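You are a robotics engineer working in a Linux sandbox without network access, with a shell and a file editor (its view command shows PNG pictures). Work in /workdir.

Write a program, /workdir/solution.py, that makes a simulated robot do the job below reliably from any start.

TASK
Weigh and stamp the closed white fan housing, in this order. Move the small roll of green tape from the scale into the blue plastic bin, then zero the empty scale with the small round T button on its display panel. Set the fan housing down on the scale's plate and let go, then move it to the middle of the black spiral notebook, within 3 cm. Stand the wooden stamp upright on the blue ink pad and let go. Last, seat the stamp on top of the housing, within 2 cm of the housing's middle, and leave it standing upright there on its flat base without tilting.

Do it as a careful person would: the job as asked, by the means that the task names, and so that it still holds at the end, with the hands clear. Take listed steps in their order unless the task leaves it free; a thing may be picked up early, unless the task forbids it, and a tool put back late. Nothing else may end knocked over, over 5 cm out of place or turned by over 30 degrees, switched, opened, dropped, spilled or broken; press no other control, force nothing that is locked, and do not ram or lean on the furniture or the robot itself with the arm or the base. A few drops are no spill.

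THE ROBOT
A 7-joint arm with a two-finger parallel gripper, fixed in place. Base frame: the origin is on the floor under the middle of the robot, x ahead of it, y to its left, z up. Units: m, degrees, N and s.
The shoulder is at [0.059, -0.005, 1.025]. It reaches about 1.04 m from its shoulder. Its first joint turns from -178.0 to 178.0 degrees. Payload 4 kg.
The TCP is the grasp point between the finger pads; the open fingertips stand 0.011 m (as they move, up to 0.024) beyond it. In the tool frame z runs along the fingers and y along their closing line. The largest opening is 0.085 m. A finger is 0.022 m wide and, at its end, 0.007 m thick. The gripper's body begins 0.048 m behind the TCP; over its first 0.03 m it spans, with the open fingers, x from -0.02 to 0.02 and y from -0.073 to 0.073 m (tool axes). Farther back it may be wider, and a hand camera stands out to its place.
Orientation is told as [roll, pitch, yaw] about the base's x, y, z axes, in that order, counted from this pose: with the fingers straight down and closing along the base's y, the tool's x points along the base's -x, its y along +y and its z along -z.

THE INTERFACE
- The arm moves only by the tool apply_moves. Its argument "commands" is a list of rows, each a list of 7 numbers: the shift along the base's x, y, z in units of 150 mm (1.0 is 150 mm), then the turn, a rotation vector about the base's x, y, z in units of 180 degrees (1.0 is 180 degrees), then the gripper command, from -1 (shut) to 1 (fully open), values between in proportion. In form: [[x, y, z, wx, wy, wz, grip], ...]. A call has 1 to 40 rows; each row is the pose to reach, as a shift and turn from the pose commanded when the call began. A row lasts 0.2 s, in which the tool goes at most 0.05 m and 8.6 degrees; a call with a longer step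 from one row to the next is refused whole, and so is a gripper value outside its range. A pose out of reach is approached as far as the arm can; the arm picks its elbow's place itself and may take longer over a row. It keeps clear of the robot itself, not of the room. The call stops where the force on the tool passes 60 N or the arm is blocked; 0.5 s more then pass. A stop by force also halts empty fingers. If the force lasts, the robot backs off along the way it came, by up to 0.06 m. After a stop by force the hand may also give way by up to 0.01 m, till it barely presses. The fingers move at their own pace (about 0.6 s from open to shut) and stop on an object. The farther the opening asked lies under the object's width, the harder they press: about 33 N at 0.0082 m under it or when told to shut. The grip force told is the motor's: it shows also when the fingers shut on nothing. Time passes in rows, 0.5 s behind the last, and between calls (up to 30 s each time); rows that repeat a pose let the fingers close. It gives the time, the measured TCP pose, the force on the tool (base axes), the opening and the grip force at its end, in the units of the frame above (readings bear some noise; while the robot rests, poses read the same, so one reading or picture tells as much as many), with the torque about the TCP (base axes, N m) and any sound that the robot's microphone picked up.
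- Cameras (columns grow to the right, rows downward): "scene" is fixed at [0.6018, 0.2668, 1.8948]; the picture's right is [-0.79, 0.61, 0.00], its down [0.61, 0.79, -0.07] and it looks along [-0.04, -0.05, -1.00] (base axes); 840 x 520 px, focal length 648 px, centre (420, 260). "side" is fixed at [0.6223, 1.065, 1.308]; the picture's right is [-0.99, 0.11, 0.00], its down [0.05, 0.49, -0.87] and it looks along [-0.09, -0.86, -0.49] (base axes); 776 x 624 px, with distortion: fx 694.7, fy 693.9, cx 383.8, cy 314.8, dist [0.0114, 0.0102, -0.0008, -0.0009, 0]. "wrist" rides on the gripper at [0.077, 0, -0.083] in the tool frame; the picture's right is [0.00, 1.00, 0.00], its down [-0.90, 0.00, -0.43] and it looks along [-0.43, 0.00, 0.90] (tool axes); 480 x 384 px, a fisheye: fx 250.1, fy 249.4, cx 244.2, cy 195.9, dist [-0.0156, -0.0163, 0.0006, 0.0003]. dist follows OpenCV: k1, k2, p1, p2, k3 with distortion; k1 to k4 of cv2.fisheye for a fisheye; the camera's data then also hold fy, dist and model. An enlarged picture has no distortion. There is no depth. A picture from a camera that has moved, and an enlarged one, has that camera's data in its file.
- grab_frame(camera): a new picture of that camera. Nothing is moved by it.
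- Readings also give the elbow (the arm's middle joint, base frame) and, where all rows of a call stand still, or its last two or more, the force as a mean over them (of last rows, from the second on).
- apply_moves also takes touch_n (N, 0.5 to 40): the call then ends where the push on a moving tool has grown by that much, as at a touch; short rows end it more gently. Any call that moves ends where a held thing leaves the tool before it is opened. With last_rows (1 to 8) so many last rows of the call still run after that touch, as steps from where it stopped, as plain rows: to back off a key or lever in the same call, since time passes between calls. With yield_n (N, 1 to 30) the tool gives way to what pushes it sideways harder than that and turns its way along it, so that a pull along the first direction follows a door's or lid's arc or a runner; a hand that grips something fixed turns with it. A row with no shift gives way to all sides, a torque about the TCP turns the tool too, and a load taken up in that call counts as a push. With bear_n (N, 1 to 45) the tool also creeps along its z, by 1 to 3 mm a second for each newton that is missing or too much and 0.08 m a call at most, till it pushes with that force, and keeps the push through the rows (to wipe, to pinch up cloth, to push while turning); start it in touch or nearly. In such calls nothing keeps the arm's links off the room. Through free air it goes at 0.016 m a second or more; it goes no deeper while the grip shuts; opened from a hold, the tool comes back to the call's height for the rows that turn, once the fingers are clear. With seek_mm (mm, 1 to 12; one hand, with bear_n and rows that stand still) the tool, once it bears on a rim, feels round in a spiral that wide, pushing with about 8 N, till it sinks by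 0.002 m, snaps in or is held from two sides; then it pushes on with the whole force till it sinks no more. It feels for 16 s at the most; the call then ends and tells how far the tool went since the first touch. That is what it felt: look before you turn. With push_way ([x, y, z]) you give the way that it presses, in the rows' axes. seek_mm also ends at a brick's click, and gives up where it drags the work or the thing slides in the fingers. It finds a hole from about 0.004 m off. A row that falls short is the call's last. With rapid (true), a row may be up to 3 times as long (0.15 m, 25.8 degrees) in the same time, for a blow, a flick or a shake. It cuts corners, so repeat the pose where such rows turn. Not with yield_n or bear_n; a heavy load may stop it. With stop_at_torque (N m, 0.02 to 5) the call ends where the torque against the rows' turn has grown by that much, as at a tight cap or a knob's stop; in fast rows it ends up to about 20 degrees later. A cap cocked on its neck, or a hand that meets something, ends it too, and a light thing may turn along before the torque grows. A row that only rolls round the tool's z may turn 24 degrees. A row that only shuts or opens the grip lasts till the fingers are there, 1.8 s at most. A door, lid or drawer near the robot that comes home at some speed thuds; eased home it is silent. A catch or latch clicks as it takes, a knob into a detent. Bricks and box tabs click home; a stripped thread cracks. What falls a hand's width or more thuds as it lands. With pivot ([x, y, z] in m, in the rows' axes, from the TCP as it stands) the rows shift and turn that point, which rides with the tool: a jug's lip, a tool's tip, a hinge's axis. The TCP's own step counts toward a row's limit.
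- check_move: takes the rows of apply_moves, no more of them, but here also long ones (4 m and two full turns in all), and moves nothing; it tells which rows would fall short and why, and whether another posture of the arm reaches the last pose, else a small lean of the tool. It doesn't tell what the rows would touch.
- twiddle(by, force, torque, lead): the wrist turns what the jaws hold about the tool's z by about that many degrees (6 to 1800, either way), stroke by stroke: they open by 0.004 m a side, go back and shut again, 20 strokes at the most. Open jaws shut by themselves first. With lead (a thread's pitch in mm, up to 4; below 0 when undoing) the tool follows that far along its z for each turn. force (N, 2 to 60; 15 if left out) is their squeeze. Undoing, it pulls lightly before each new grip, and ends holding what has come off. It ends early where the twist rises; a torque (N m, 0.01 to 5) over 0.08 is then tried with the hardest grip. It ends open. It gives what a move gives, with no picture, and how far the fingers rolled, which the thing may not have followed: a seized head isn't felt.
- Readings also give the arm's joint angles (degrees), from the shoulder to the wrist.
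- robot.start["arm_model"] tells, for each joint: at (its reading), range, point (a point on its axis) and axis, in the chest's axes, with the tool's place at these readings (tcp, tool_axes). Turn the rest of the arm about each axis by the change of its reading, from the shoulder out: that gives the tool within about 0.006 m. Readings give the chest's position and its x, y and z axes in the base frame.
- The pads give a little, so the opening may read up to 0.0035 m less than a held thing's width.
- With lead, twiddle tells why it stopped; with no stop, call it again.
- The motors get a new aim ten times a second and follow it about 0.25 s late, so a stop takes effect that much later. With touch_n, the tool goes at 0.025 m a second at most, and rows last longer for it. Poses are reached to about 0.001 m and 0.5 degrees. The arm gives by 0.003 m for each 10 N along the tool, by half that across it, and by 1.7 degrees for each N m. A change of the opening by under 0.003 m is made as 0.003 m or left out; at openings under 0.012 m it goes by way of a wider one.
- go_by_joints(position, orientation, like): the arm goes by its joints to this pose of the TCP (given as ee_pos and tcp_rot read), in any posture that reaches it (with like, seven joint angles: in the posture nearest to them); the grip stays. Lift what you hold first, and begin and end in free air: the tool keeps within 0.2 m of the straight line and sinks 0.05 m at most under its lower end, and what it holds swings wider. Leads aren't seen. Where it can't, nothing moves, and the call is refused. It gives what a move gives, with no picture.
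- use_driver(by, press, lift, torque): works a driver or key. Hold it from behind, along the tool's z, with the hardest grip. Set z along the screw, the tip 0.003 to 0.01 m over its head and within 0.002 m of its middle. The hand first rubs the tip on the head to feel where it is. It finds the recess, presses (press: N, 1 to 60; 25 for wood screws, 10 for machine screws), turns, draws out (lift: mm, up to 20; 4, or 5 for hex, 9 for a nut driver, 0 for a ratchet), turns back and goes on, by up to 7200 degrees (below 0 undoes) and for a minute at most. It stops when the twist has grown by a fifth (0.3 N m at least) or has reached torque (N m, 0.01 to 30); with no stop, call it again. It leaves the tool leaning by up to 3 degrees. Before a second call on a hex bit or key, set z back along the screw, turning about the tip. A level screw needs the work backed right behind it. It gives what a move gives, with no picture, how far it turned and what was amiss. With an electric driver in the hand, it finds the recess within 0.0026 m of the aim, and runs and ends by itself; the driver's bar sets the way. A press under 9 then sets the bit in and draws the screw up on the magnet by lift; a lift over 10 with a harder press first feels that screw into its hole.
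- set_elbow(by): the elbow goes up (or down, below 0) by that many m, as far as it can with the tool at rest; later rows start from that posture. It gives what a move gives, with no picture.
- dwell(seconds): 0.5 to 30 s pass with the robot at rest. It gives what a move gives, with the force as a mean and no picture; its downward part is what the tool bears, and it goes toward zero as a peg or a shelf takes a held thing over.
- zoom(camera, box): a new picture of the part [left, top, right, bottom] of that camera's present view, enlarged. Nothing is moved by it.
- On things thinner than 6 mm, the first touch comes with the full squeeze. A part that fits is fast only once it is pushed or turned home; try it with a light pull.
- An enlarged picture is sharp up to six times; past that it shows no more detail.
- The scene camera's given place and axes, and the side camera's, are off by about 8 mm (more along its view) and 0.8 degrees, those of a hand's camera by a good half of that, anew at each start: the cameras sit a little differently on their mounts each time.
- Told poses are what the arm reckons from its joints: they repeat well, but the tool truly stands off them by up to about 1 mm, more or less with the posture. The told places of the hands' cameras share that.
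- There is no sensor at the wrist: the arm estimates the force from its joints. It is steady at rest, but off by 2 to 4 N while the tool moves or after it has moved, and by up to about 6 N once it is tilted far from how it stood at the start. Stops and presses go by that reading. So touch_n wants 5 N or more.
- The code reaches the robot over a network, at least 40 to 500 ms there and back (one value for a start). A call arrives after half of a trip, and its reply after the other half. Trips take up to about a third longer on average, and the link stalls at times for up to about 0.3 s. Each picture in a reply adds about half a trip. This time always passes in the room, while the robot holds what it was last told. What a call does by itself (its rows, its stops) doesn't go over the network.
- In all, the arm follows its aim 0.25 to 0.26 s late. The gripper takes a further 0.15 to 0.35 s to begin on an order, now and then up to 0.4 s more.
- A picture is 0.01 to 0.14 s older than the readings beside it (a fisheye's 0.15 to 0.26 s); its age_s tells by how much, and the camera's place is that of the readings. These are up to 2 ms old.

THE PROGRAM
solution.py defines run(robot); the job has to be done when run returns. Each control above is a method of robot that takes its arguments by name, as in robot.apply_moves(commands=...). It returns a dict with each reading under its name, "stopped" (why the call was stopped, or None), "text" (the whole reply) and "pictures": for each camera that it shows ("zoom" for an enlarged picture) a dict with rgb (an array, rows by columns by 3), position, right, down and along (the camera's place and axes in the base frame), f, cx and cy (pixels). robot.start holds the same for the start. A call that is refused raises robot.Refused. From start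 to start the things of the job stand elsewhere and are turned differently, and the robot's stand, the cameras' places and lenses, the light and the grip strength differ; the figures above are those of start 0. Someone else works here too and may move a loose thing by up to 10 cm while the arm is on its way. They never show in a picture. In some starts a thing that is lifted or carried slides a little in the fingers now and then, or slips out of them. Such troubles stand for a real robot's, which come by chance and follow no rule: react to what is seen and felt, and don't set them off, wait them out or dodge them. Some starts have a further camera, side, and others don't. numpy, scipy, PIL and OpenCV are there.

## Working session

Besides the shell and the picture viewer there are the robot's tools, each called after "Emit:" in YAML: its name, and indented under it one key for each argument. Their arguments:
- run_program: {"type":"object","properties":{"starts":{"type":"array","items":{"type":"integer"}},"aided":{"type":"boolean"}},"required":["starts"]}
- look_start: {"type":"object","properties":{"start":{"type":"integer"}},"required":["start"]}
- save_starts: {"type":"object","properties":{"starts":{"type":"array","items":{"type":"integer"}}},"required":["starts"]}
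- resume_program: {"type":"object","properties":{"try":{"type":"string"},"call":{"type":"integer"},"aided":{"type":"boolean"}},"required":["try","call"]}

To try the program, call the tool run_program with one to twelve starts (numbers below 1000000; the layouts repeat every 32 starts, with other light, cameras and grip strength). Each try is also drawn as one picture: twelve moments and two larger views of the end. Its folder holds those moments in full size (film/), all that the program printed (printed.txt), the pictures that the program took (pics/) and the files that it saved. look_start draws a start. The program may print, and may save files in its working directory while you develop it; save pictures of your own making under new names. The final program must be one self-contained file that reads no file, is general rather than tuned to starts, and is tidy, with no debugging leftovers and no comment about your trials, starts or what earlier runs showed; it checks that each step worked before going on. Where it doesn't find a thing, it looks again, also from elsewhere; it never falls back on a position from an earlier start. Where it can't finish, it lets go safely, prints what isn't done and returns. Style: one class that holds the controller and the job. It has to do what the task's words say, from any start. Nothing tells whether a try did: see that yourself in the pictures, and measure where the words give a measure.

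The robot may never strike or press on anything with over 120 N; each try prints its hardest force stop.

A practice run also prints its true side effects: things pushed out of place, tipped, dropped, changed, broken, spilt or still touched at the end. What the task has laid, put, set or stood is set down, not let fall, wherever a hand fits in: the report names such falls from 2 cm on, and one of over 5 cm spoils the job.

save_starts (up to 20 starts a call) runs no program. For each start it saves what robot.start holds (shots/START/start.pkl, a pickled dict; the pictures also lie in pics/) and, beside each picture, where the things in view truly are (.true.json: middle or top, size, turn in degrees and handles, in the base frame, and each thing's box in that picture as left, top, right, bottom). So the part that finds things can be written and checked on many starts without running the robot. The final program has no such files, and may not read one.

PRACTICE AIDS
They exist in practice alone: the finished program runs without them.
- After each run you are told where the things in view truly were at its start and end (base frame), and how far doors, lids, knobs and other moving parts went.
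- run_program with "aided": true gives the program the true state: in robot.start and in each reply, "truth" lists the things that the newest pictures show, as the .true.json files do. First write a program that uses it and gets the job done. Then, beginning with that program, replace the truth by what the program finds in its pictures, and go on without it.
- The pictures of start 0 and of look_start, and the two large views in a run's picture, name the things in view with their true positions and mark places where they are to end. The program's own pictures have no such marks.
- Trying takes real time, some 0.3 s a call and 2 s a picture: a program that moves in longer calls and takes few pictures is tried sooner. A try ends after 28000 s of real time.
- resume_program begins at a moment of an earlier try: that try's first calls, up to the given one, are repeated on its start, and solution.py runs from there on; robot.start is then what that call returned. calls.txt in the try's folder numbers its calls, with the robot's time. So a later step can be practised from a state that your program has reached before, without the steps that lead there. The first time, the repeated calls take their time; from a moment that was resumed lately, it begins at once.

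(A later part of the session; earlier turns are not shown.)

```bash
cd /workdir && wc -l src/*.py && awk 'length>120' src/[abc]_*.py && cat dev/build.sh dev/rdrop.sh && cat src/a_geom.py
```

```text
  268 src/a_geom.py
  390 src/b_vision.py
  686 src/c_job.py
   45 src/z_aided.py
   80 src/z_dev.py
   15 src/z_drop.py
   22 src/z_rdrop.py
 1506 total
#!/bin/sh
cd /workdir; cat src/a_geom.py src/b_vision.py src/c_job.py $1 > solution.py; python -m py_compile solution.py
#!/bin/bash
# usage: dev/rdrop.sh "[('housing','scale'),...]" SEED
cd /workdir; dev/build.sh src/z_dev.py; sed "s/__DROPS__/$1/; s/__SEED__/$2/" src/z_rdrop.py >> solution.py; python -m py_compile solution.py
"""Weigh and stamp the fan housing.

Poses are 4 x 4 matrices in the base frame; lengths are in metres, angles in degrees. A thing's own
frame has its origin in the middle of its underside, with z up.
"""
from itertools import product
from types import SimpleNamespace

import cv2
import numpy as np
from scipy.optimize import linprog
from scipy.spatial import cKDTree
from scipy.spatial.transform import Rotation

# A thing may rest on those that are listed before it.
SIZE = {
    "scale": (0.168, 0.218, 0.018),
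    "notebook": (0.155, 0.210, 0.013),
    "pad": (0.110, 0.072, 0.016),
    "bin": (0.128, 0.164, 0.066),
    "housing": (0.195, 0.067, 0.025),
    "tape": (0.062, 0.062, 0.019),
    "stamp": (0.058, 0.030, 0.077),
}
TALL = {"bin", "stamp"}
# Where on a thing another one is to stand, and how far off that may be.
SEAT = {
    "scale": (0.0, 0.024, 0.018),
    "notebook": (0.001, 0.0, 0.013),
    "pad": (0.0, 0.0, 0.014),
    "bin": (0.0, 0.0, 0.003),
    "housing": (0.006, 0.004, 0.025),
}
SEAT_TOLERANCE = {"scale": 0.03, "notebook": 0.018, "pad": 0.015, "bin": 0.06, "housing": 0.009}
BIN_FLOOR, BIN_MOUTH = (0.098, 0.132), (0.114, 0.150)
BUTTON = (0.055, -0.086, 0.021)
# Finger openings for each thing: on the way down, and when it is held.
OPENING = {"tape": (0.037, 0.017), "housing": (0.064, 0.051), "stamp": (0.060, 0.029)}
WIDEST = 0.085
# How near the wrist joint may come to the shoulder before the elbow is folded to its end.
FOLDED = 0.275
CAMERA = (0.077, 0.0, -0.083)
# The least likeness, out of 2, at which a thing counts as recognised: near its place, and anywhere on the bench.
RECOGNISED = 1.15
UNMISTAKABLE = {"scale": 1.25, "notebook": 1.3, "pad": 1.3, "bin": 1.48, "housing": 1.4, "tape": 1.15, "stamp": 1.48}
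# The costs from which a plan is not carried out: in general, and for standing a fallen thing up in one go.
IMPOSSIBLE, TOO_AWKWARD = 3000, 25
# A first guess; the wrist camera measures it.
BENCH_HEIGHT = 0.76


# ---------------------------------------------------------------------------------------- geometry

def frame(position=(0, 0, 0), turn=(0, 0, 0)):
    """The pose with this position and rotation vector."""
    pose = np.eye(4)
    pose[:3, :3] = Rotation.from_rotvec(turn, degrees=True).as_matrix()
    pose[:3, 3] = position
    return pose


def place(pose, points):
    """Points given in a pose's frame, in its parent frame; also for a stack of poses."""
    points = np.asarray(points, float)
    if pose.ndim == 2:
        return points @ pose[:3, :3].T + pose[:3, 3]
    return points @ pose[:, :3, :3].transpose(0, 2, 1) + pose[:, None, :3, 3]


def wrap(angle):
    return (angle + 180.0) % 360.0 - 180.0


def penalty(excess, unit):
    return (np.maximum(excess, 0) / unit) ** 2


def yaw_of(pose):
    return np.degrees(np.arctan2(pose[1, 0], pose[0, 0]))


def tilt_of(pose):
    return np.degrees(np.arccos(np.clip(pose[2, 2], -1, 1)))


def hand_pose(position, heading, lean=(0, 0)):
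    """Fingers down and the camera's side towards heading; lean tips the fingers that way and to its left."""
    return frame(position, (0, 0, heading)) @ frame(turn=(lean[1], -lean[0], 0)) @ np.diag([1.0, -1, -1, 1])


def heading_and_lean(poses):
    """The inverse of hand_pose for the orientation; also for a stack of poses."""
    side, along = poses[..., :3, 0], poses[..., :3, 2]
    flat = side[..., :2] + along[..., :2] * (side[..., 2] / (1 - along[..., 2]))[..., None]
    heading = np.arctan2(flat[..., 1], flat[..., 0])
    way = np.arctan2(along[..., 1], along[..., 0]) - heading
    angle = np.degrees(np.arctan2(np.linalg.norm(along[..., :2], axis=-1), -along[..., 2]))
    return np.degrees(heading), np.stack([angle * np.cos(way), angle * np.sin(way)], axis=-1)


def raised(pose, by):
    return frame((0, 0, by)) @ pose


def backed(pose, by):
    return pose @ frame((0, 0, -by))


def course(waypoints, step):
    """Rows of position, heading and lean along waypoints, eased in and out and at rest at the end."""
    legs = np.diff(waypoints, axis=0)
    rows = np.maximum(np.linalg.norm(legs[:, :3], axis=1) / step, np.linalg.norm(legs[:, 3:], axis=1) / 7.5)
    ends = np.concatenate([[0], np.cumsum(rows + 1e-6)])
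    count = int(np.ceil(ends[-1])) + 3
    speed = np.minimum(4, np.minimum(np.arange(count + 1) + 1, np.arange(count, -1, -1)))
    way = ends[-1] * np.cumsum(speed) / speed.sum()
    return np.column_stack([np.interp(way, ends, column) for column in waypoints.T])


def steps_between(first, second):
    """Poses after one and up to another, as few as the limits of a row allow."""
    shift = second[:3, 3] - first[:3, 3]
    turn = Rotation.from_matrix(second[:3, :3] @ first[:3, :3].T).as_rotvec(degrees=True)
    count = int(max(np.linalg.norm(shift) / 0.046, np.linalg.norm(turn) / 8)) + 1
    return [frame(first[:3, 3] + share * shift, share * turn) @ frame(-first[:3, 3]) @ first
            for share in np.arange(1, count + 1) / count]


def cheapest_route(stations, rates):
    """One waypoint from each station, with the middle ones at both ends; rates are the costs of a metre there."""
    choice = stations.shape[1] // 2
    costs, origins = np.where(np.arange(stations.shape[1]) == choice, 0, np.inf), []
    for step in range(1, len(stations)):
        legs = (stations[step][:, None] - stations[step - 1])[..., [0, 1, 3]] * (1, 1, 0.0015)
        lengths = np.linalg.norm(legs, axis=-1)
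        totals = costs + lengths * (rates[step][:, None] + rates[step - 1]) / 2 + penalty(lengths - 0.06, 0.01)
        costs = totals.min(axis=1)
        origins.append(totals.argmin(axis=1))
    choices = [choice]
    for origin in origins[::-1]:
        choices.append(origin[choices[-1]])
    return stations[np.arange(len(stations)), choices[::-1]]


def resample(corners, step):
    """Evenly spaced points round a closed outline, and the outline's direction at each."""
    corners = np.asarray(corners, float)
    sides = np.roll(corners, -1, axis=0) - corners
    lengths = np.linalg.norm(sides, axis=1)
    ends = np.cumsum(lengths)
    count = max(8, round(ends[-1] / step))
    way = (np.arange(count) + 0.5) * ends[-1] / count
    side = np.searchsorted(ends, way)
    directions = sides[side] / lengths[side, None]
    return corners[side] + directions * (way - ends[side] + lengths[side])[:, None], directions


def rectangle(x, y, z, width, length, radius=0.0):
    """The outline of a level rectangle with rounded corners, anticlockwise."""
    points = []
    for quarter, (sx, sy) in enumerate([(1, 1), (-1, 1), (-1, -1), (1, -1)]):
        for angle in np.radians(90 * quarter + np.linspace(0, 90, 6 if radius else 1)):
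            points.append((x + sx * (width / 2 - radius) + radius * np.cos(angle),
                           y + sy * (length / 2 - radius) + radius * np.sin(angle), z))
    return np.array(points)


def circle(x, y, z, radius):
    angles = np.radians(np.arange(0, 360, 10))
    return np.column_stack([x + radius * np.cos(angles), y + radius * np.sin(angles), np.full(len(angles), z)])


def box_points(name, step=0.012):
    """Points round the lower and upper edge of a thing's bounding shape."""
    width, length, height = SIZE[name]
    rings = [circle(0, 0, z, width / 2) if name == "tape" else rectangle(0, 0, z, width, length)
             for z in (0, height)]
    return np.vstack([resample(ring, step)[0] for ring in rings])


def fingertip(opening):
    """How far the fingertips stand beyond the TCP; they swing forward as they close."""
    return 0.0575 * np.sqrt(1 - ((opening / 2 - 0.0057) / 0.0575) ** 2) - 0.033


def hand_parts(opening):
    """The hand as convex parts, each given by points along its edges in the tool frame."""
    def prism(profile, x_from, x_to, step):
        outline = np.vstack([profile, resample(profile, step)[0]])
        return np.vstack([np.column_stack([np.full(len(outline), x), outline]) for x in (x_from, x_to)])

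    half, tip = opening / 2, fingertip(opening)
    pad = np.array([(half, tip), (half + 0.008, tip), (half + 0.009, tip - 0.038), (half, tip - 0.038)])
    knuckle = np.array([(half + 0.008, tip - 0.017), (half + 0.014, tip - 0.020), (half + 0.015, tip - 0.050),
                        (half, tip - 0.050)])
    links = np.array([(half + 0.002, tip - 0.040), (half + 0.029, tip - 0.045), (half + 0.032, tip - 0.052),
                      (0.062 + opening / 14, -0.062 - opening / 4), (0.06, -0.09), (0.005, -0.08)])
    parts = [prism(profile * (side, 1), -thick, thick, 0.012) for side in (1, -1)
             for profile, thick in ((pad, 0.011), (knuckle, 0.0135), (links, 0.019))]
    parts.append(prism([(0.04, -0.064), (0.044, -0.14), (-0.044, -0.14), (-0.04, -0.064)], -0.036, 0.036, 0.03))
    parts.append(prism([(0.02, -0.072), (0.02, -0.125), (-0.02, -0.125), (-0.02, -0.072)], 0.06, 0.105, 0.03))
    parts.append(prism([(0.048, -0.14), (0.048, -0.3), (-0.048, -0.3), (-0.048, -0.14)], -0.06, 0.09, 0.05))
    return parts


def distance_to(name, pose, points):
    """How far points are from a thing; below zero inside it."""
    local = (points - pose[:3, 3]) @ pose[:3, :3]
    width, length, height = SIZE[name]
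    x, y, above = abs(local[..., 0]), abs(local[..., 1]), local[..., 2] - height
    beside = np.maximum(x - width / 2, y - length / 2)
    if name == "bin":
        share = np.clip(local[..., 2] / height, 0, 1)
        room = [(floor + share * (mouth - floor)) / 2 for floor, mouth in zip(BIN_FLOOR, BIN_MOUTH)]
        beside = np.maximum(beside, np.minimum(room[0] - x, room[1] - y))
    return np.hypot(np.maximum(beside, 0), np.maximum(above, 0)) + np.minimum(np.maximum(beside, above), 0)


def over(name, pose, points, margin=0.0):
    """Which points lie over a thing's footprint."""
    local = (points - pose[:3, 3]) @ pose[:3, :3]
    return (abs(local[..., :2]) < np.array(SIZE[name][:2]) / 2 + margin).all(axis=-1)


def apart(first, second):
    """How far two poses differ, with 1 degree counted like 1 mm."""
    turn = Rotation.from_matrix(first[:3, :3].T @ second[:3, :3]).magnitude()
    return np.hypot(np.linalg.norm(first[:3, 3] - second[:3, 3]), np.degrees(turn) / 1000)


def grasps(name):
    """The ways to hold a thing: hand poses in its frame, and how awkward each is."""
    held = OPENING[name][1]
    if name == "stamp":
        ways = list(product(range(0, 360, 15), range(-125, 126, 5), (0.016, 0.006)))
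        return (np.array([backed(frame((0, 0, 0.067), (0, 0, turn)) @ hand_pose((0, 0, 0), 0, (pitch, 0)),
                                 fingertip(held) - depth) for turn, pitch, depth in ways]),
                np.array([0.6 * (turn % 180 > 0) + 2 * (turn % 90 > 0) + (pitch / 30) ** 2 + 2 * (depth < 0.01)
                          for turn, pitch, depth in ways]))
    if name == "tape":
        spots = [(frame(turn=(0, 0, turn)) @ frame((0, side * 0.022, 0)), 0)
                 for turn in range(0, 360, 15) for side in (1, -1)]
        pitches, rolls = range(-20, 21, 5), (0,)
    else:
        spots = [(frame((x, 0.0055, 0), (0, 0, turn)), ((x - 0.012) / 0.025) ** 2)
                 for x in (-0.038, -0.023, -0.008, 0.002, 0.012, 0.022, 0.032) for turn in (0, 180)]
        pitches, rolls = range(-40, 41, 5), (-13, -10, -7, -4, 0, 4, 7, 10, 13)
    tips = [(x, y, fingertip(held)) for x in (-0.011, 0.011) for y in (-held / 2 - 0.008, held / 2 + 0.008)]
    poses, awkward = [], []
    for (spot, cost), pitch, roll in product(spots, pitches, rolls):
        pose = spot @ frame(turn=(roll, 0, 0)) @ hand_pose((0, 0, 0), 0, (pitch, 0))
        pose = backed(pose, (0.004 - abs(roll) / 6000 - place(pose, tips)[:, 2].min()) / -pose[2, 2])
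        pose[:2, 3] = spot[:2, 3] - pose[:2, 2] * (SIZE[name][2] / 2 - pose[2, 3]) / pose[2, 2]
        poses.append(pose)
        awkward.append(cost + (roll / 6) ** 2 + (pitch / (12 if name == "tape" else 30)) ** 2)
    return np.array(poses), np.array(awkward)


def placements(target):
    """The ways in which a thing may be set down on a target: poses in its frame, and how awkward each is."""
    seat = np.array(SEAT[target])
    if target == "bin":
        spots = list(product((-0.01, 0, 0.01), (-0.026, -0.013, 0, 0.013, 0.026), (0, 0.006, 0.012)))
        return (np.array([frame(seat + spot) for spot in spots]),
                np.array([(np.hypot(x, y) / 0.03) ** 2 + z / 0.003 for x, y, z in spots]))
    along, easy = {"scale": (90, 160), "notebook": (90, 90), "pad": (0, 25), "housing": (0, 8)}[target]
    turns = np.arange(0, 360, 5 if easy < 90 else 15)
    return np.array([frame(seat, (0, 0, along + turn)) for turn in turns]), (wrap(2 * turns) / 2 / easy) ** 2
```

```bash
cd /workdir && sed -n 1,420p src/c_job.py
```

```text
# ----------------------------------------------------------------------------------------- the job

class StampingJob:
    """The controller and the job."""

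    def __init__(self, robot):
        self.robot = robot
        self.bench = BENCH_HEIGHT
        self.correction = {"wrist": np.eye(4), "scene": np.eye(4)}
        self.overview, self.bench_mask = None, 0
        self.where = {}
        self.obstacles = np.empty((0, 3))
        self.blocked = []
        self.grip = WIDEST
        self.held = self.in_hand = self.taken_at = None
        self.clicked = False
        self.note(robot.start)
        model = robot.start["arm_model"]
        joints = np.array(model["point"]) + robot.start["chest position"]
        self.shoulder = np.array([*joints[0, :2], joints[1, 2]])
        self.upper_arm, self.forearm = np.linalg.norm(joints[[3, 5]] - joints[[1, 3]], axis=1)
        self.reach = self.upper_arm + self.forearm
        self.hand_length = np.linalg.norm(np.subtract(model["tcp"], model["point"][5]))

    # Moving

    def note(self, reply):
        """Take in the readings of a reply, and notice if the held thing is gone."""
        self.reading = reply
        self.pose = frame(reply["ee_pos"])
        self.pose[:3, :3] = Rotation.from_euler("xyz", reply["tcp_rot"], degrees=True).as_matrix() * (-1, 1, -1)
        self.width = reply["width"]
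        self.clicked |= "click" in str(reply.get("heard", ""))
        if self.held and (not self.gripping(self.held) or "left the tool" in (reply["stopped"] or "")):
            print(f"The {self.held} slipped out of the fingers.")
            fallen = self.pose @ self.in_hand
            fallen[2, 3] = self.ground(self.held, fallen[None, :3, 3])[0]
            self.where[self.held], self.held = fallen, None

    def gripping(self, name):
        return abs(self.width - OPENING[name][1]) < 0.01

    def azimuth(self, points):
        offset = np.asarray(points)[..., :2] - self.shoulder[:2]
        return np.degrees(np.arctan2(offset[..., 1], offset[..., 0]))

    def ahead(self, azimuth, distance, height):
        """The point so far from the shoulder, and so high over the bench."""
        return place(frame((*self.shoulder[:2], self.bench), (0, 0, azimuth)), (distance, 0, height))

    def wrist(self, poses):
        """Where the wrist joint stands from the shoulder."""
        return poses[..., :3, 3] - self.hand_length * poses[..., :3, 2] - self.shoulder

    def within_reach(self, pose, margin=0.006):
        """The pose, shifted towards or away from the robot as far as is needed to reach it."""
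        wrist = self.wrist(pose)
        out = np.linalg.norm(wrist[:2])
        nearest, farthest = np.sqrt(np.maximum(np.square([FOLDED, self.reach - margin]) - wrist[2] ** 2, 0.15 ** 2))
        return frame((*(wrist[:2] * (np.clip(out, nearest, farthest) / out - 1)), 0)) @ pose

    def waypoints(self, goals):
        """Position, heading and lean of the present pose and of each goal, with the last joint kept off its ends."""
        knots = []
        for pose in [self.pose, *goals]:
            heading, lean = heading_and_lean(pose)
            middle = self.azimuth(pose[:3, 3]) + (0 if knots else self.reading["joint angles"][6])
            knots.append([*pose[:3, 3], middle + wrap(heading - middle), *lean])
        return np.array(knots)

    def poses_at(self, waypoints):
        return [self.within_reach(hand_pose(point[:3], point[3], point[4:])) for point in waypoints]

    def follow(self, poses, **options):
        """Run rows through these poses; tells why the arm stopped short, if it did."""
        while poses:
            poses = [step for ends in zip([self.pose, *poses], poses) for step in steps_between(*ends)]
            turns = Rotation.from_matrix([pose[:3, :3] @ self.pose[:3, :3].T for pose in poses[:40]])
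            turns = turns.as_rotvec() / np.pi
            count = int(np.cumprod(np.linalg.norm(turns, axis=1) < 0.9).sum())
            rows = [[*(pose[:3, 3] - self.pose[:3, 3]) / 0.15, *turn, 2 * self.grip / WIDEST - 1]
                    for pose, turn in zip(poses[:count], turns)]
            self.note(self.robot.apply_moves(commands=np.array(rows).tolist(), **options))
            if self.reading["stopped"]:
                return self.reading["stopped"]
            if apart(self.pose, poses[count - 1]) > 0.008:
                return "it fell short"
            poses = poses[count:]
        return None

    def move(self, *goals, step, **options):
        return self.follow(self.poses_at(course(self.waypoints(goals), step)), **options)

        self.grip = float(np.clip(opening, 0, WIDEST))
        self.follow([self.pose] * 2)

    def room(self, points):
        """How far each point lies from the bench's edge and from things that are not of the job."""
        ground = points * (1, 1, 0) + (0, 0, self.bench)
        distances = cv2.distanceTransform(self.bench_mask, cv2.DIST_L2, 3)
        return lookup(distances, project(self.overview, ground)) * pixel_size(self.overview, self.ahead(0, 0.5, 0))

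    def cluttered(self, points):
        """Which points lie by things that are not of the job; the air between robot and bench is free."""
        bare = self.room(np.linspace(self.shoulder + 0 * points, points, 25)) > 0.016
        return bare.any(axis=0) & ~bare[-1]

    def near(self, name, points, margin):
        """Which points lie over a thing or within a margin of that."""
        pose = self.where[name]
        if tilt_of(pose) < 1:
            return over(name, pose, points, margin)
        middle = place(pose, (0, 0, SIZE[name][2] / 2))
        return np.linalg.norm(points[..., :2] - middle[:2], axis=-1) < max(SIZE[name]) / 2 + margin

    def clear_heights(self, poses):
        """How high the TCP has to be at each pose for the hand and its load to pass over everything."""
        load = [place(self.in_hand, box_points(self.held))] if self.held else []
        points = place(poses, np.vstack(hand_parts(self.width) + load))
        tops = self.bench + np.where(self.cluttered(points) | (not load), 0.09, 0.02)
        for name, pose in self.where.items():
            if name != self.held:
                tops = np.maximum(tops, self.near(name, points, 0.03) * place(pose, box_points(name))[:, 2].max())
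        if len(self.obstacles):
            near = cKDTree(self.obstacles[:, :2]).query(points[..., :2], distance_upper_bound=0.02)[0] < 1
            tops = np.maximum(tops, near * self.obstacles[:, 2].max())
        return poses[:, 2, 3] + (tops - points[..., 2]).max(axis=1) + 0.025

    def hazard(self, poses):
        """How bad it would be to lose the load at each hand pose; 1 over the open bench."""
        points = place(poses, place(self.in_hand, box_points(self.held, 0.03)))
        room = self.room(points)
        onto, beside = room == 0, room < 0.02
        for name in TALL & set(self.where) - {self.held}:
            onto, beside = onto | self.near(name, points, 0.003), beside | self.near(name, points, 0.04)
        return (1 + 50 * onto.mean(axis=1) ** 0.7 + 4 * beside.any(axis=1)
                + penalty(0.11 - self.room(points.mean(axis=1)), 0.02))

    def detour(self, ends):
        """Waypoints that lead the load round the bin, the stamp and strange things, and keep it over the bench."""
        way = ends[1] - ends[0]
        aside = np.array([-way[1], way[0], 0, 0, 0, 0]) / max(np.hypot(*way[:2]), 0.1)
        changes = np.array([shift * aside + (0, 0, 0, turn, 0, 0)
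                            for shift in np.linspace(-0.3, 0.3, 31) for turn in range(-90, 91, 15)])
        line = ends[0] + np.outer(np.linspace(-0.3, 1.3, 27).clip(0, 1), way)
        moves = np.array([frame(change[:3], (0, 0, change[3])) for change in changes])
        rates = []
        for point in line:
            poses = frame(point[:3]) @ moves @ hand_pose((0, 0, 0), point[3], point[4:])
            rates.append(self.hazard(poses) + 0.3 * self.strain(poses))
        route = cheapest_route(line[:, None] + changes, np.array(rates))
        return np.vstack([ends[0], (route[:-2] + route[1:-1] + route[2:]) / 3, ends[1]])

    def travel(self, goal):
        """Go to a pose over the tops of the things; tells whether the hand got there, and with its load."""
        held = self.held
        for extra in (0, 0.06):
            ends = self.waypoints([goal])
            route = np.vstack([ends[0], course(self.detour(ends) if held else ends, 0.02)])
            heights = np.maximum(self.clear_heights(np.array(self.poses_at(route))) + extra, route[:, 2])
            way = np.cumsum(np.linalg.norm(np.diff(route, axis=0, prepend=route[:1]) * (1, 1, 0, 0.002, 0, 0), axis=1))
            route[:, 2] = (heights - 0.6 * np.maximum(abs(way[:, None] - way) - 0.02, 0)).max(axis=1)
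            stopped = self.follow(self.poses_at(course(np.vstack([ends[0], route, ends[1]]), 0.03 if held else 0.04)))
            if not stopped or self.held != held:
                return not stopped and self.held == held
            hindered = self.reading["stopped"]
            self.straighten()
            if self.held != held:
                return False
        if hindered:
            raise RuntimeError(f"the arm could not get through ({hindered})")
        return False

    def rise(self):
        """Take the hand up, clear of everything on the bench."""
        if self.pose[2, 3] < self.bench + 0.26:
            self.move(raised(self.pose, self.bench + 0.28 - self.pose[2, 3]), step=0.03)

    def straighten(self):
        """Go through free air to a posture with the elbow on top and every joint far from its ends."""
        self.rise()
        for azimuth in (float(np.clip(self.azimuth(self.pose[:3, 3]), -60, 60)), 0, 30):
            position = self.ahead(azimuth, 0.42, 0.3)
            try:
                self.note(self.robot.go_by_joints(position=position.tolist(), orientation=[0, 0, wrap(azimuth + 180)],
                                                  like=[azimuth, 15, 0, 85, 0, 80, 0]))
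                return
            except self.robot.Refused:
                continue
        self.move(hand_pose(position, azimuth), step=0.03)

    # Seeing

    def view(self, camera):
        """A new picture; from the wrist, without what the hand hides."""
        picture = self.robot.grab_frame(camera=camera)["pictures"][camera]
        view = make_view(picture, self.correction[camera])
        if camera != "wrist":
            return view
        fingers_and_palm = hand_parts(self.width)[:7]
        return without(view, [place(self.pose, part) for part in fingers_and_palm])

    def bodies(self, names):
        """The convex parts of these things, where they now are."""
        return [place(self.pose @ self.in_hand if name == self.held else self.where[name], part)
                for name in names for part in MODELS[name].parts]

    def supports(self, name):
        """The things that this one may rest on."""
        earlier = list(SEAT)[:list(SIZE).index(name)] if name in OPENING else []
        return [other for other in earlier if other in self.where and other != self.held]

    def top(self, names, points, margin=0.0):
        """The height of the bench, or of what can be stood on of these things, under each point."""
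        heights = np.full(points.shape[:-1], self.bench)
        for name in names:
            local = place(np.linalg.inv(self.where[name]), points)[..., :2]
            for part in MODELS[name].parts:
                low, high = part.min(axis=0) - margin, part.max(axis=0) + margin
                on = ((local > low[:2]) & (local < high[:2])).all(axis=-1)
                heights[on] = np.maximum(heights[on], self.where[name][2, 3] + min(part[:, 2].max(), SEAT[name][2]))
        return heights

    def ground(self, name, points):
        """The height of what a thing would rest on at each point."""
        return self.top(self.supports(name), points)

    def settle(self, name, pose):
        """The pose in which a thing comes to rest: with its middle as low as what is under it allows."""
        for _ in range(2):
            points = place(pose, SKIN[name])
            middle = points.mean(axis=0)
            lifts = np.column_stack([np.ones(len(points)), (points - middle)[:, :2]])
            rise, along_x, along_y = linprog((1, 0, 0), -lifts, points[:, 2] - self.ground(name, points),
                                             bounds=[(None, None), (-0.4, 0.4), (-0.4, 0.4)]).x
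            pose = frame(middle + (0, 0, rise), np.degrees((along_y, -along_x, 0))) @ frame(-middle) @ pose
        return pose

    def fits(self, view, name, model, guess, rise):
        """Poses near a guess that suit a view, each with how unlikely it is: level, propped up or rolled."""
        pose = refine(view, model, guess, (0.008, 0.008, rise, 0, 0, 6))
        points, fallen = place(pose, SKIN[name]), tilt_of(pose) > 1
        yield pose, 0.2 * fallen
        if fallen or np.ptp(self.ground(name, points)) > 0.004:
            propped, sight = self.settle(name, pose), view.pose[:3, 3] - points.mean(axis=0)
            propped[:2, 3] += (place(propped, SKIN[name]) - points)[:, 2].mean() * sight[:2] / sight[2]
            yield refine(view, model, propped, (0.008, 0.008, 0.003, 4, 4, 6)), 0.05
        for roll in (-20, 20) if name == "housing" else ():
            rolled = pose @ frame((0, 0, 0.02), (roll, 0, 0)) @ frame((0, 0, -0.016))
            yield refine(view, model, rolled, (0.008, 0.008, 0.005, 6, 6, 6)), 0.2

    def find(self, view, name, centre, radius, rise=0.0, least=RECOGNISED):
        """The pose of a thing that a view shows near a point, or None; rise is how unsure its height is.

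        The pose in which it was last seen is favoured, the more so while a load hides part of the view.
        """
        models, last = [model for key, model in MODELS.items() if key.startswith(name)], self.where.get(name)
        rise = max(rise, 0.005 * (name in OPENING))
        maps = features(view, pixel_size(view, centre))
        positions = lattice(centre, radius, max(0.004, min(SIZE[name][:2]) / 20))
        positions[:, 2] = self.ground(name, positions)
        found = [(least, None)]
        for model in models:
            for guess in search(view, maps, model, positions):
                for pose, doubt in self.fits(view, name, model, guess, rise):
                    if last is not None:
                        alike = round(wrap(yaw_of(last) - yaw_of(pose)) / model.period) * model.period
                        pose = pose @ frame(turn=(0, 0, alike))
                        doubt -= 0.15 * (apart(pose, last) < 0.035)
                    found.append((likeness(view, maps, model, pose) - doubt, pose))
        if last is not None:
            model = max(models, key=lambda model: model.rest[2, :3] @ last[2, :3])
            pose = refine(view, model, last, (0.003, 0.003, rise, 0, 0, 2), (0.004, 0.003, 0.002, 0.002))
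            found.append((likeness(view, maps, model, pose) + (0.35 if self.held else 0.2), pose))
        return max(found, key=lambda entry: entry[0])[1]

    def look(self, name, view=None, **options):
        """Update a thing's pose from a view, else from a new wrist picture; tells whether it was seen."""
        level = self.where[name][2, 3]
        on_top = [other for other in OPENING if other != name and other in self.where and (
            other == self.held or self.where[other][2, 3] > level + 0.008
            and over(name, self.where[name], self.where[other][:3, 3]))]
        view = without(view or self.view("wrist"), self.bodies(on_top), 5)
        pose = self.find(view, name, self.where[name][:3, 3], 0.13, **options)
        if pose is not None:
            self.where[name] = pose
        return pose is not None

    def survey(self, camera, *names):
        """Look all over the bench for these things and for those not yet seen; gives the names of those found."""
        view, found = self.view(camera), []
        for name in [name for name in SIZE if name in names or name not in self.where]:
            pose = self.find(view, name, self.ahead(0, 0.45, 0), 0.9, rise=0.015, least=UNMISTAKABLE[name])
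            if pose is not None and np.linalg.norm(pose[:2, 3] - self.shoulder[:2]) < self.reach + 0.25:
                self.where[name] = raised(pose, self.ground(name, pose[None, :3, 3])[0]
                                          - place(pose, box_points(name))[:, 2].min())
                found.append(name)
        if camera == "scene":
            self.overview, self.bench_mask = view, self.bench_mask | bare_bench(view, self.bodies(self.where))
        return found

    def viewpoint(self, point, plumb=False):
        """A hand pose from which the wrist camera has a point in full view; if plumb, from straight above it."""
        azimuth = self.azimuth(point)
        out = np.array([np.cos(np.radians(azimuth)), np.sin(np.radians(azimuth))])
        for lean in range(0, 50, 5):
            pose = hand_pose(point, azimuth, (lean, 0))
            if plumb:
                pose = raised(pose, 0.27) @ frame(-np.array(CAMERA))
            else:
                pose = frame((*(-0.035 * out), 0)) @ backed(pose, 0.16 / np.cos(np.radians(lean)) ** 0.5)
            if np.linalg.norm(self.wrist(pose)) < self.reach - 0.03:
                break
        return self.within_reach(pose)

    def inspect(self, name, **options):
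        """Go and look at a thing from close by; if it is not there, look for it from elsewhere."""
        def seen(aside):
            self.travel(self.viewpoint(self.where[name][:3, 3] + (0, aside, 0)))
            return self.look(name, **options)

        self.grip = WIDEST
        if abs(self.reading["joint angles"][2]) > 45:
            self.straighten()
        if name in self.where and seen(0):
            return
        for azimuth, aside in ((None, 0), (-20, 0), (15, 0.05), (50, -0.05), (85, 0.08)):
            if azimuth is not None:
                self.travel(self.viewpoint(self.ahead(azimuth, 0.5, 0.12)))
            if any(name in self.survey(camera, name) and seen(aside) for camera in ("scene", "wrist")):
                return
        raise RuntimeError(f"the {name} was not found")

    def calibrate(self):
        """Correct the wrist camera's place by the sight of the fingers, then the survey by that of the scale."""
        here = self.pose
        for shift in (0, 0.06, -0.06):
            self.travel(frame((0, shift, 0)) @ here)
            view = make_view(self.robot.grab_frame(camera="wrist")["pictures"]["wrist"])
            correction = camera_error(view, self.pose, self.width)
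            if correction is not None:
                break
        else:
            raise RuntimeError("the wrist camera could not be calibrated")
        self.correction["wrist"] = correction
        surveyed = dict(self.where)
        self.inspect("scale", rise=0.02)
        error = self.where["scale"][:3, 3] - surveyed.pop("scale", self.where["scale"])[:3, 3]
        error[2] = self.where["scale"][2, 3] - self.bench
        self.bench += error[2]
        self.where.update({name: frame(error) @ pose for name, pose in surveyed.items()})
        self.correction["scene"] = frame(error @ self.overview.pose[:3, :3])

    def map_obstacles(self, name):
        """Find what stands up from the bench beside a thing, with further looks from where something may."""
        self.obstacles = np.empty((0, 3))
        centre = place(self.where[name], (0, 0, SIZE[name][2] / 2))
        centre[2] = self.bench
        if self.ground(name, centre[None])[0] > self.bench:
            return
        known = self.bodies(self.where)
        views = [self.view("wrist")]
        masks = [bare_bench(views[0], known)]
        axes = self.where[name][:3, 1::-1].T
        across = axes[np.argmin(abs(axes[:, 2]) > 0.5)] * (1, 1, 0)
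        for side in (across, -across):
            beside = project(views[0], lattice(centre + 0.045 * side, 0.05, 0.004))
            if lookup(views[0].usable - masks[0], beside).mean() > 0.02:
                for distance in (0.05, 0.1):
                    self.travel(self.viewpoint(centre + distance * side, plumb=True))
                    views.append(self.view("wrist"))
                    masks.append(bare_bench(views[-1], known))
        self.obstacles = standing_up(views, masks, lattice(centre, 0.14, 0.003))

    def track_load(self, view):
        """Update how the held thing sits in the fingers; tells whether it was seen there."""
        model, pivot = MODELS[self.held], frame(self.pose[:3, 3])
        offset = np.linalg.inv(pivot) @ self.pose @ self.in_hand
        turned = SimpleNamespace(parts=[place(offset, part) for part in model.parts],
                                 marks=[place(offset, mark) for mark in model.marks])
        fits = [refine(view, turned, frame(pivot[:3, 3], pitch * self.pose[:3, 1]), (0.003, 0.003, 0.003, 4, 4, 4))
                for pitch in (0, -10, 10, -20, 20)]
        scores = [support(view, turned, fit)[0] + 0.05 * (fit is fits[0]) for fit in fits]
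        fit = fits[np.argmax(scores)]
        if max(scores) > 0.55 and apart(fit, pivot) > 0.003:
            self.in_hand = np.linalg.inv(self.pose) @ fit @ offset
        return max(scores) > 0.4

    # Planning

    def strain(self, poses):
        """How ill each hand pose suits the arm."""
        heading, lean = heading_and_lean(poses)
        lean = np.linalg.norm(lean, axis=1)
        twist = abs(wrap(heading - self.azimuth(poses[:, :3, 3])))
        wrist = self.wrist(poses)
        stretch = np.linalg.norm(wrist, axis=1)
        spare = np.minimum(self.reach - stretch, stretch - FOLDED + 0.01)
        out = np.linalg.norm(wrist[:, :2], axis=1)
        fold = (self.forearm ** 2 + stretch ** 2 - self.upper_arm ** 2) / (2 * self.forearm * stretch)
        slope = np.arctan2(wrist[:, 2], out) - np.arccos(fold.clip(-1, 1))
        forearm = np.column_stack([wrist[:, :2] * (np.cos(slope) / out)[:, None], np.sin(slope)])
        bend = np.degrees(np.arccos((forearm * poses[:, :3, 2]).sum(axis=1).clip(-1, 1)))
        return (penalty(twist - 50, 60) + penalty(twist - 120, 3) + penalty(bend - 95, 2)
                + penalty(0.03 - spare, 0.015) + penalty(0.01 - spare, 0.0005) + penalty(0.24 - out, 0.02)
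                + penalty(lean, 35) + penalty(lean - 76, 0.1))

    def crowding(self, points, but):
        """How near each set of points comes to obstacles and to the things, but for these."""
        gaps = [distance_to(name, pose, points).min(axis=1) for name, pose in self.where.items()
                if name not in but and np.linalg.norm(points[:, 0, :2] - pose[:2, 3], axis=1).min() < 0.45]
        cost = sum(penalty(0.012 - gap, 0.004) for gap in gaps)
        if len(self.obstacles):
            gaps = cKDTree(self.obstacles).query(points, distance_upper_bound=0.02)[0]
            cost += penalty(0.012 - gaps.min(axis=1), 0.004) + penalty(0.005 - gaps, 0.002).sum(axis=1)
        return cost
```

```bash
cd /workdir && sed -n 420,700p src/c_job.py
```

```text
    def rate(self, name, poses, awkward, opening, below):
        """The costs of hand poses round a thing that is on those below; the least promising are ruled out."""
        cost = awkward + self.strain(poses)
        chosen = np.argsort(cost)[:3000]
        points = place(poses[chosen], np.vstack(hand_parts(opening)))
        sunk = (self.top(below, points, 0.004) + 0.002 - points[..., 2]).max(axis=1)
        total = np.full(len(cost), np.inf)
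        total[chosen] = cost[chosen] + self.crowding(points, {name, *below} - {"bin"}) + penalty(sunk, 0.0003)
        return total

    def beneath(self, name):
        """The things that this one lies on, wholly or in part."""
        points = place(self.where[name], SKIN[name])
        return [other for other in self.supports(name) if self.top([other], points, -0.003).max() > self.bench]

    def turned_spots(self, name):
        """Poses on the bench for a fallen thing, a quarter turn from how it lies, and how awkward each is."""
        pose = self.where[name]
        points = place(pose, SKIN[name])
        foot = np.append(points.mean(axis=0)[:2], points[:, 2].min())
        turn = np.copysign(90, np.cross(pose[:3, 2], self.shoulder - foot)[2])
        places = lattice((*foot[:2], self.bench), 0.2, 0.02)
        out = np.linalg.norm(places - self.shoulder, axis=1)
        return (np.array([frame(spot, (0, 0, turn)) @ frame(-foot) @ pose for spot in places]),
                penalty(np.linalg.norm(places - foot, axis=1), 0.15) + penalty(abs(out - 0.57), 0.1)
                + penalty(0.08 - self.room(places), 0.01))

    def plan_setting(self, name, target, grasp):
        """The pose in which a thing, so held, is best set on the target, and its cost."""
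        if target == "bench":
            (spots, awkward), below = self.turned_spots(name), []
        else:
            (spots, awkward), below = placements(target), [target, *self.beneath(target)]
            spots = self.where[target] @ spots
        if target == "bin":
            out = np.radians(self.azimuth(spots[0, :3, 3]))
            tips = [frame((0, 0, 0.031 * np.sin(np.radians(tip))), tip * np.array([np.sin(out), -np.cos(out), 0]))
                    @ frame(turn=(0, 0, turn)) for tip in range(0, 26, 5) for turn in range(0, 360, 10)]
            awkward = (awkward[:, None] + [penalty(tilt_of(tip), 10) for tip in tips]).ravel()
            spots = (np.array([frame(spot[:3, 3]) for spot in spots])[:, None] @ np.array(tips)).reshape(-1, 4, 4)
        else:
            awkward = awkward + self.crowding(place(spots, box_points(name)), {name, *below})
        cost = self.rate(name, spots @ grasp, awkward, OPENING[name][1] + 0.012, below)
        return spots[cost.argmin()], cost.min()

    def plan_grasp(self, name, target, limit=IMPOSSIBLE):
        """The hand pose, in the thing's frame, that best suits taking it and setting it on the target, or None."""
        poses, awkward = grasps(name)
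        pose = self.where[name]
        for blocked in self.blocked:
            awkward = awkward + [20 * (apart(hand, blocked) < 0.012) for hand in pose @ poses]
        cost = self.rate(name, pose @ poses, awkward, OPENING[name][0], self.beneath(name))
        best, least, alike = None, limit, {}
        for index in np.argsort(cost)[:120]:
            if cost[index] >= least:
                break
            key = tuple(np.round(np.linalg.inv(poses[index])[:3, 2:], 3).ravel()) if name == "tape" else index
            if key not in alike:
                alike[key] = self.plan_setting(name, target, poses[index])[1]
            if cost[index] + alike[key] < least:
                best, least = poses[index], cost[index] + alike[key]
        return best

    # Handling

    def pick(self, name, grasp):
        """Take up a thing that has just been inspected; tells whether it is in the hand."""
        if grasp is None:
            return False
        before, self.grip = self.where[name], OPENING[name][0]
        if not self.travel(backed(before @ grasp, 0.075)):
            self.blocked.append(before @ grasp)
            return False
        stopped = self.move(backed(before @ grasp, 0.045), step=0.005, touch_n=10)
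        if not stopped and (not self.look(name) or apart(self.where[name], before) > 0.012):
            return False
        goal = self.where[name] @ grasp
        if stopped or self.move(backed(goal, 0.04), goal, step=0.005, touch_n=8):
            self.blocked.append(goal)
            self.move(backed(self.pose, 0.05), step=0.02)
            return False
        self.set_grip(0)
        if not self.gripping(name):
            self.blocked.append(goal)
            self.withdraw(name)
            return False
        self.held, self.taken_at, self.in_hand = name, self.pose, np.linalg.inv(self.pose) @ self.where[name]
        self.move(backed(self.pose, 0.02), step=0.01)
        return self.held is not None

    def withdraw(self, name):
        """Open the fingers round a thing and take them away from it."""
        self.set_grip(self.width + 0.012 if name == "tape" else OPENING[name][0])
        back = backed(self.pose, 0.03)
        self.move(back, raised(back, 0.04), step=0.02)

    def lower(self, goal):
        """Lower the held thing until it touches, at about a hand pose; tells whether it touched."""
        return bool(self.move(raised(goal, 0.012), step=0.005, touch_n=7)
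                    or self.move(raised(goal, -0.012), step=0.0015, touch_n=5)) and self.held is not None

    def release(self):
        name, self.held = self.held, None
        pose = self.pose @ self.in_hand
        self.where[name] = frame((*pose[:2, 3], self.ground(name, pose[None, :3, 3])[0]), (0, 0, yaw_of(pose)))
        self.withdraw(name)

    def hover(self, spot, target):
        """Hold the load over a spot and look at the target, also from higher up; tells whether it was seen."""
        over_spot = raised(spot, 0.08 if target == "bin" else 0.03)
        for pose in (over_spot @ np.linalg.inv(self.in_hand), self.viewpoint(self.where[target][:3, 3])):
            if not self.travel(pose):
                return False
            view = self.view("wrist")
            self.track_load(view)
            if self.look(target, view):
                goal = over_spot @ np.linalg.inv(self.in_hand)
                return apart(self.pose, goal) < 0.02 or self.travel(goal)
        return False

    def put(self, name, target):
        """Carry the held thing to the target and set it down; tells whether it was let go there."""
        for _ in range(3):
            before = self.where[target]
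            spot = self.plan_setting(name, target, np.linalg.inv(self.in_hand))[0]
            if not self.hover(spot, target):
                break
            if apart(self.where[target], before) < SEAT_TOLERANCE[target] / 2:
                self.where[target] = before
                goal = spot @ np.linalg.inv(self.in_hand)
                if self.lower(goal) and self.pose[2, 3] < goal[2, 3] + 0.009:
                    self.release()
                    return True
            if not self.held:
                break
        self.put_back()
        return False

    def put_back(self):
        """Set the held thing, if any, down where it was taken."""
        if self.held:
            self.blocked.append(self.taken_at)
            self.travel(raised(self.taken_at, 0.03))
        if self.held:
            self.lower(self.taken_at)
        if self.held:
            self.release()

    def turn_round(self, name):
        """Lay a fallen thing down again with a quarter turn, so that the hand can get at its top."""
        grasp = self.plan_grasp(name, "bench")
        if self.pick(name, grasp):
            self.taken_at = self.plan_setting(name, "bench", grasp)[0] @ grasp
            self.put_back()

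    def put_down(self):
        """Set the held thing, if any, down on whatever is under it."""
        if self.held and self.lower(raised(self.pose, self.bench - (self.pose @ self.in_hand)[2, 3])):
            self.release()

    def seated(self, name, target):
        """Whether a thing is known to stand upright in its place on the target."""
        pose = self.where[name]
        offset = place(np.linalg.inv(self.where[target]), pose[:3, 3]) - SEAT[target]
        return np.hypot(*offset[:2]) < SEAT_TOLERANCE[target] and abs(offset[2]) < 0.012 and tilt_of(pose) < 5

    def confirm(self, name, target):
        """Look at a thing and its target, and tell whether it stands in its place there."""
        self.inspect(name)
        if not self.look(target):
            self.inspect(target)
        return self.seated(name, target)

    def bring(self, name, target):
        """Move a thing onto a target and let go of it, as often as it takes until it is seen to stand there."""
        self.blocked = []
        for _ in range(8):
            self.inspect(target)
            self.survey("scene")
            for other in TALL & set(self.where) - {name, target}:
                self.look(other, self.overview, least=UNMISTAKABLE[other])
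            self.inspect(name)
            fallen = tilt_of(self.where[name]) > 45
            if fallen and target == "housing":
                self.bring(name, "pad")
                continue
            self.map_obstacles(name)
            grasp = self.plan_grasp(name, target, TOO_AWKWARD if fallen else IMPOSSIBLE)
            if fallen and grasp is None:
                self.turn_round(name)
            elif self.pick(name, grasp) and self.put(name, target) and self.confirm(name, target):
                return
        raise RuntimeError(f"the {name} could not be set on the {target}")

    def tare(self):
        """Press the T button with the shut fingertips, a little deeper each time until it clicks."""
        self.clicked = False
        for _ in range(4):
            self.inspect("scale")
            before = self.where["scale"]
            self.grip = 0
            there = self.travel(raised(self.on_button(), 0.03))
            if not there or not self.look("scale") or apart(self.where["scale"], before) > 0.012:
                continue
            goal = self.on_button()
            self.move(raised(goal, 0.006), step=0.01)
            self.move(raised(goal, -0.008), step=0.001, touch_n=7)
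            touch = self.pose
            for depth in (0.003, 0.006, 0.009):
                self.move(raised(touch, -depth), step=0.001)
                if self.clicked:
                    break
            self.move(raised(goal, 0.05), step=0.02)
            if self.clicked:
                return
        raise RuntimeError("the T button did not click")

    def on_button(self):
        """The hand pose in which the shut fingertips rest on the T button."""
        top = place(self.where["scale"], BUTTON)
        return backed(hand_pose(top, self.azimuth(top)), fingertip(0))

    def stamp_housing(self):
        """Seat the inked stamp on the housing, making sure that this still lies in the middle of the notebook."""
        for _ in range(3):
            if not self.confirm("housing", "notebook"):
                self.bring("housing", "notebook")
            self.bring("stamp", "housing")
            if self.confirm("housing", "notebook"):
                return
            self.bring("stamp", "pad")
        raise RuntimeError("the housing did not stay in the middle of the notebook")

    def work(self):
        """Do the steps in their order; if one cannot be done, tell what is left and stand down."""
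        steps = {
            "move the tape into the bin": lambda: self.bring("tape", "bin"),
            "zero the scale": self.tare,
            "weigh the housing": lambda: self.bring("housing", "scale"),
            "move the housing to the notebook": lambda: self.bring("housing", "notebook"),
            "stand the stamp on the ink pad": lambda: self.bring("stamp", "pad"),
            "seat the stamp on the housing": self.stamp_housing,
        }
        try:
            self.survey("scene")
            self.straighten()
            self.calibrate()
            for task in list(steps):
                steps[task]()
                del steps[task]
            print("The job is done.")
        except Exception as trouble:
            print(f"Stopped: {trouble}. Not done: {'; '.join(steps)}.")
            self.stand_down()

    def stand_down(self):
        """Put down what is held, and take the hand out of the way."""
        for step in (self.put_back, self.put_down, self.rise):
            try:
                step()
            except (RuntimeError, self.robot.Refused) as trouble:
                print(f"While standing down: {trouble}.")


def run(robot):
    StampingJob(robot).work()
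```

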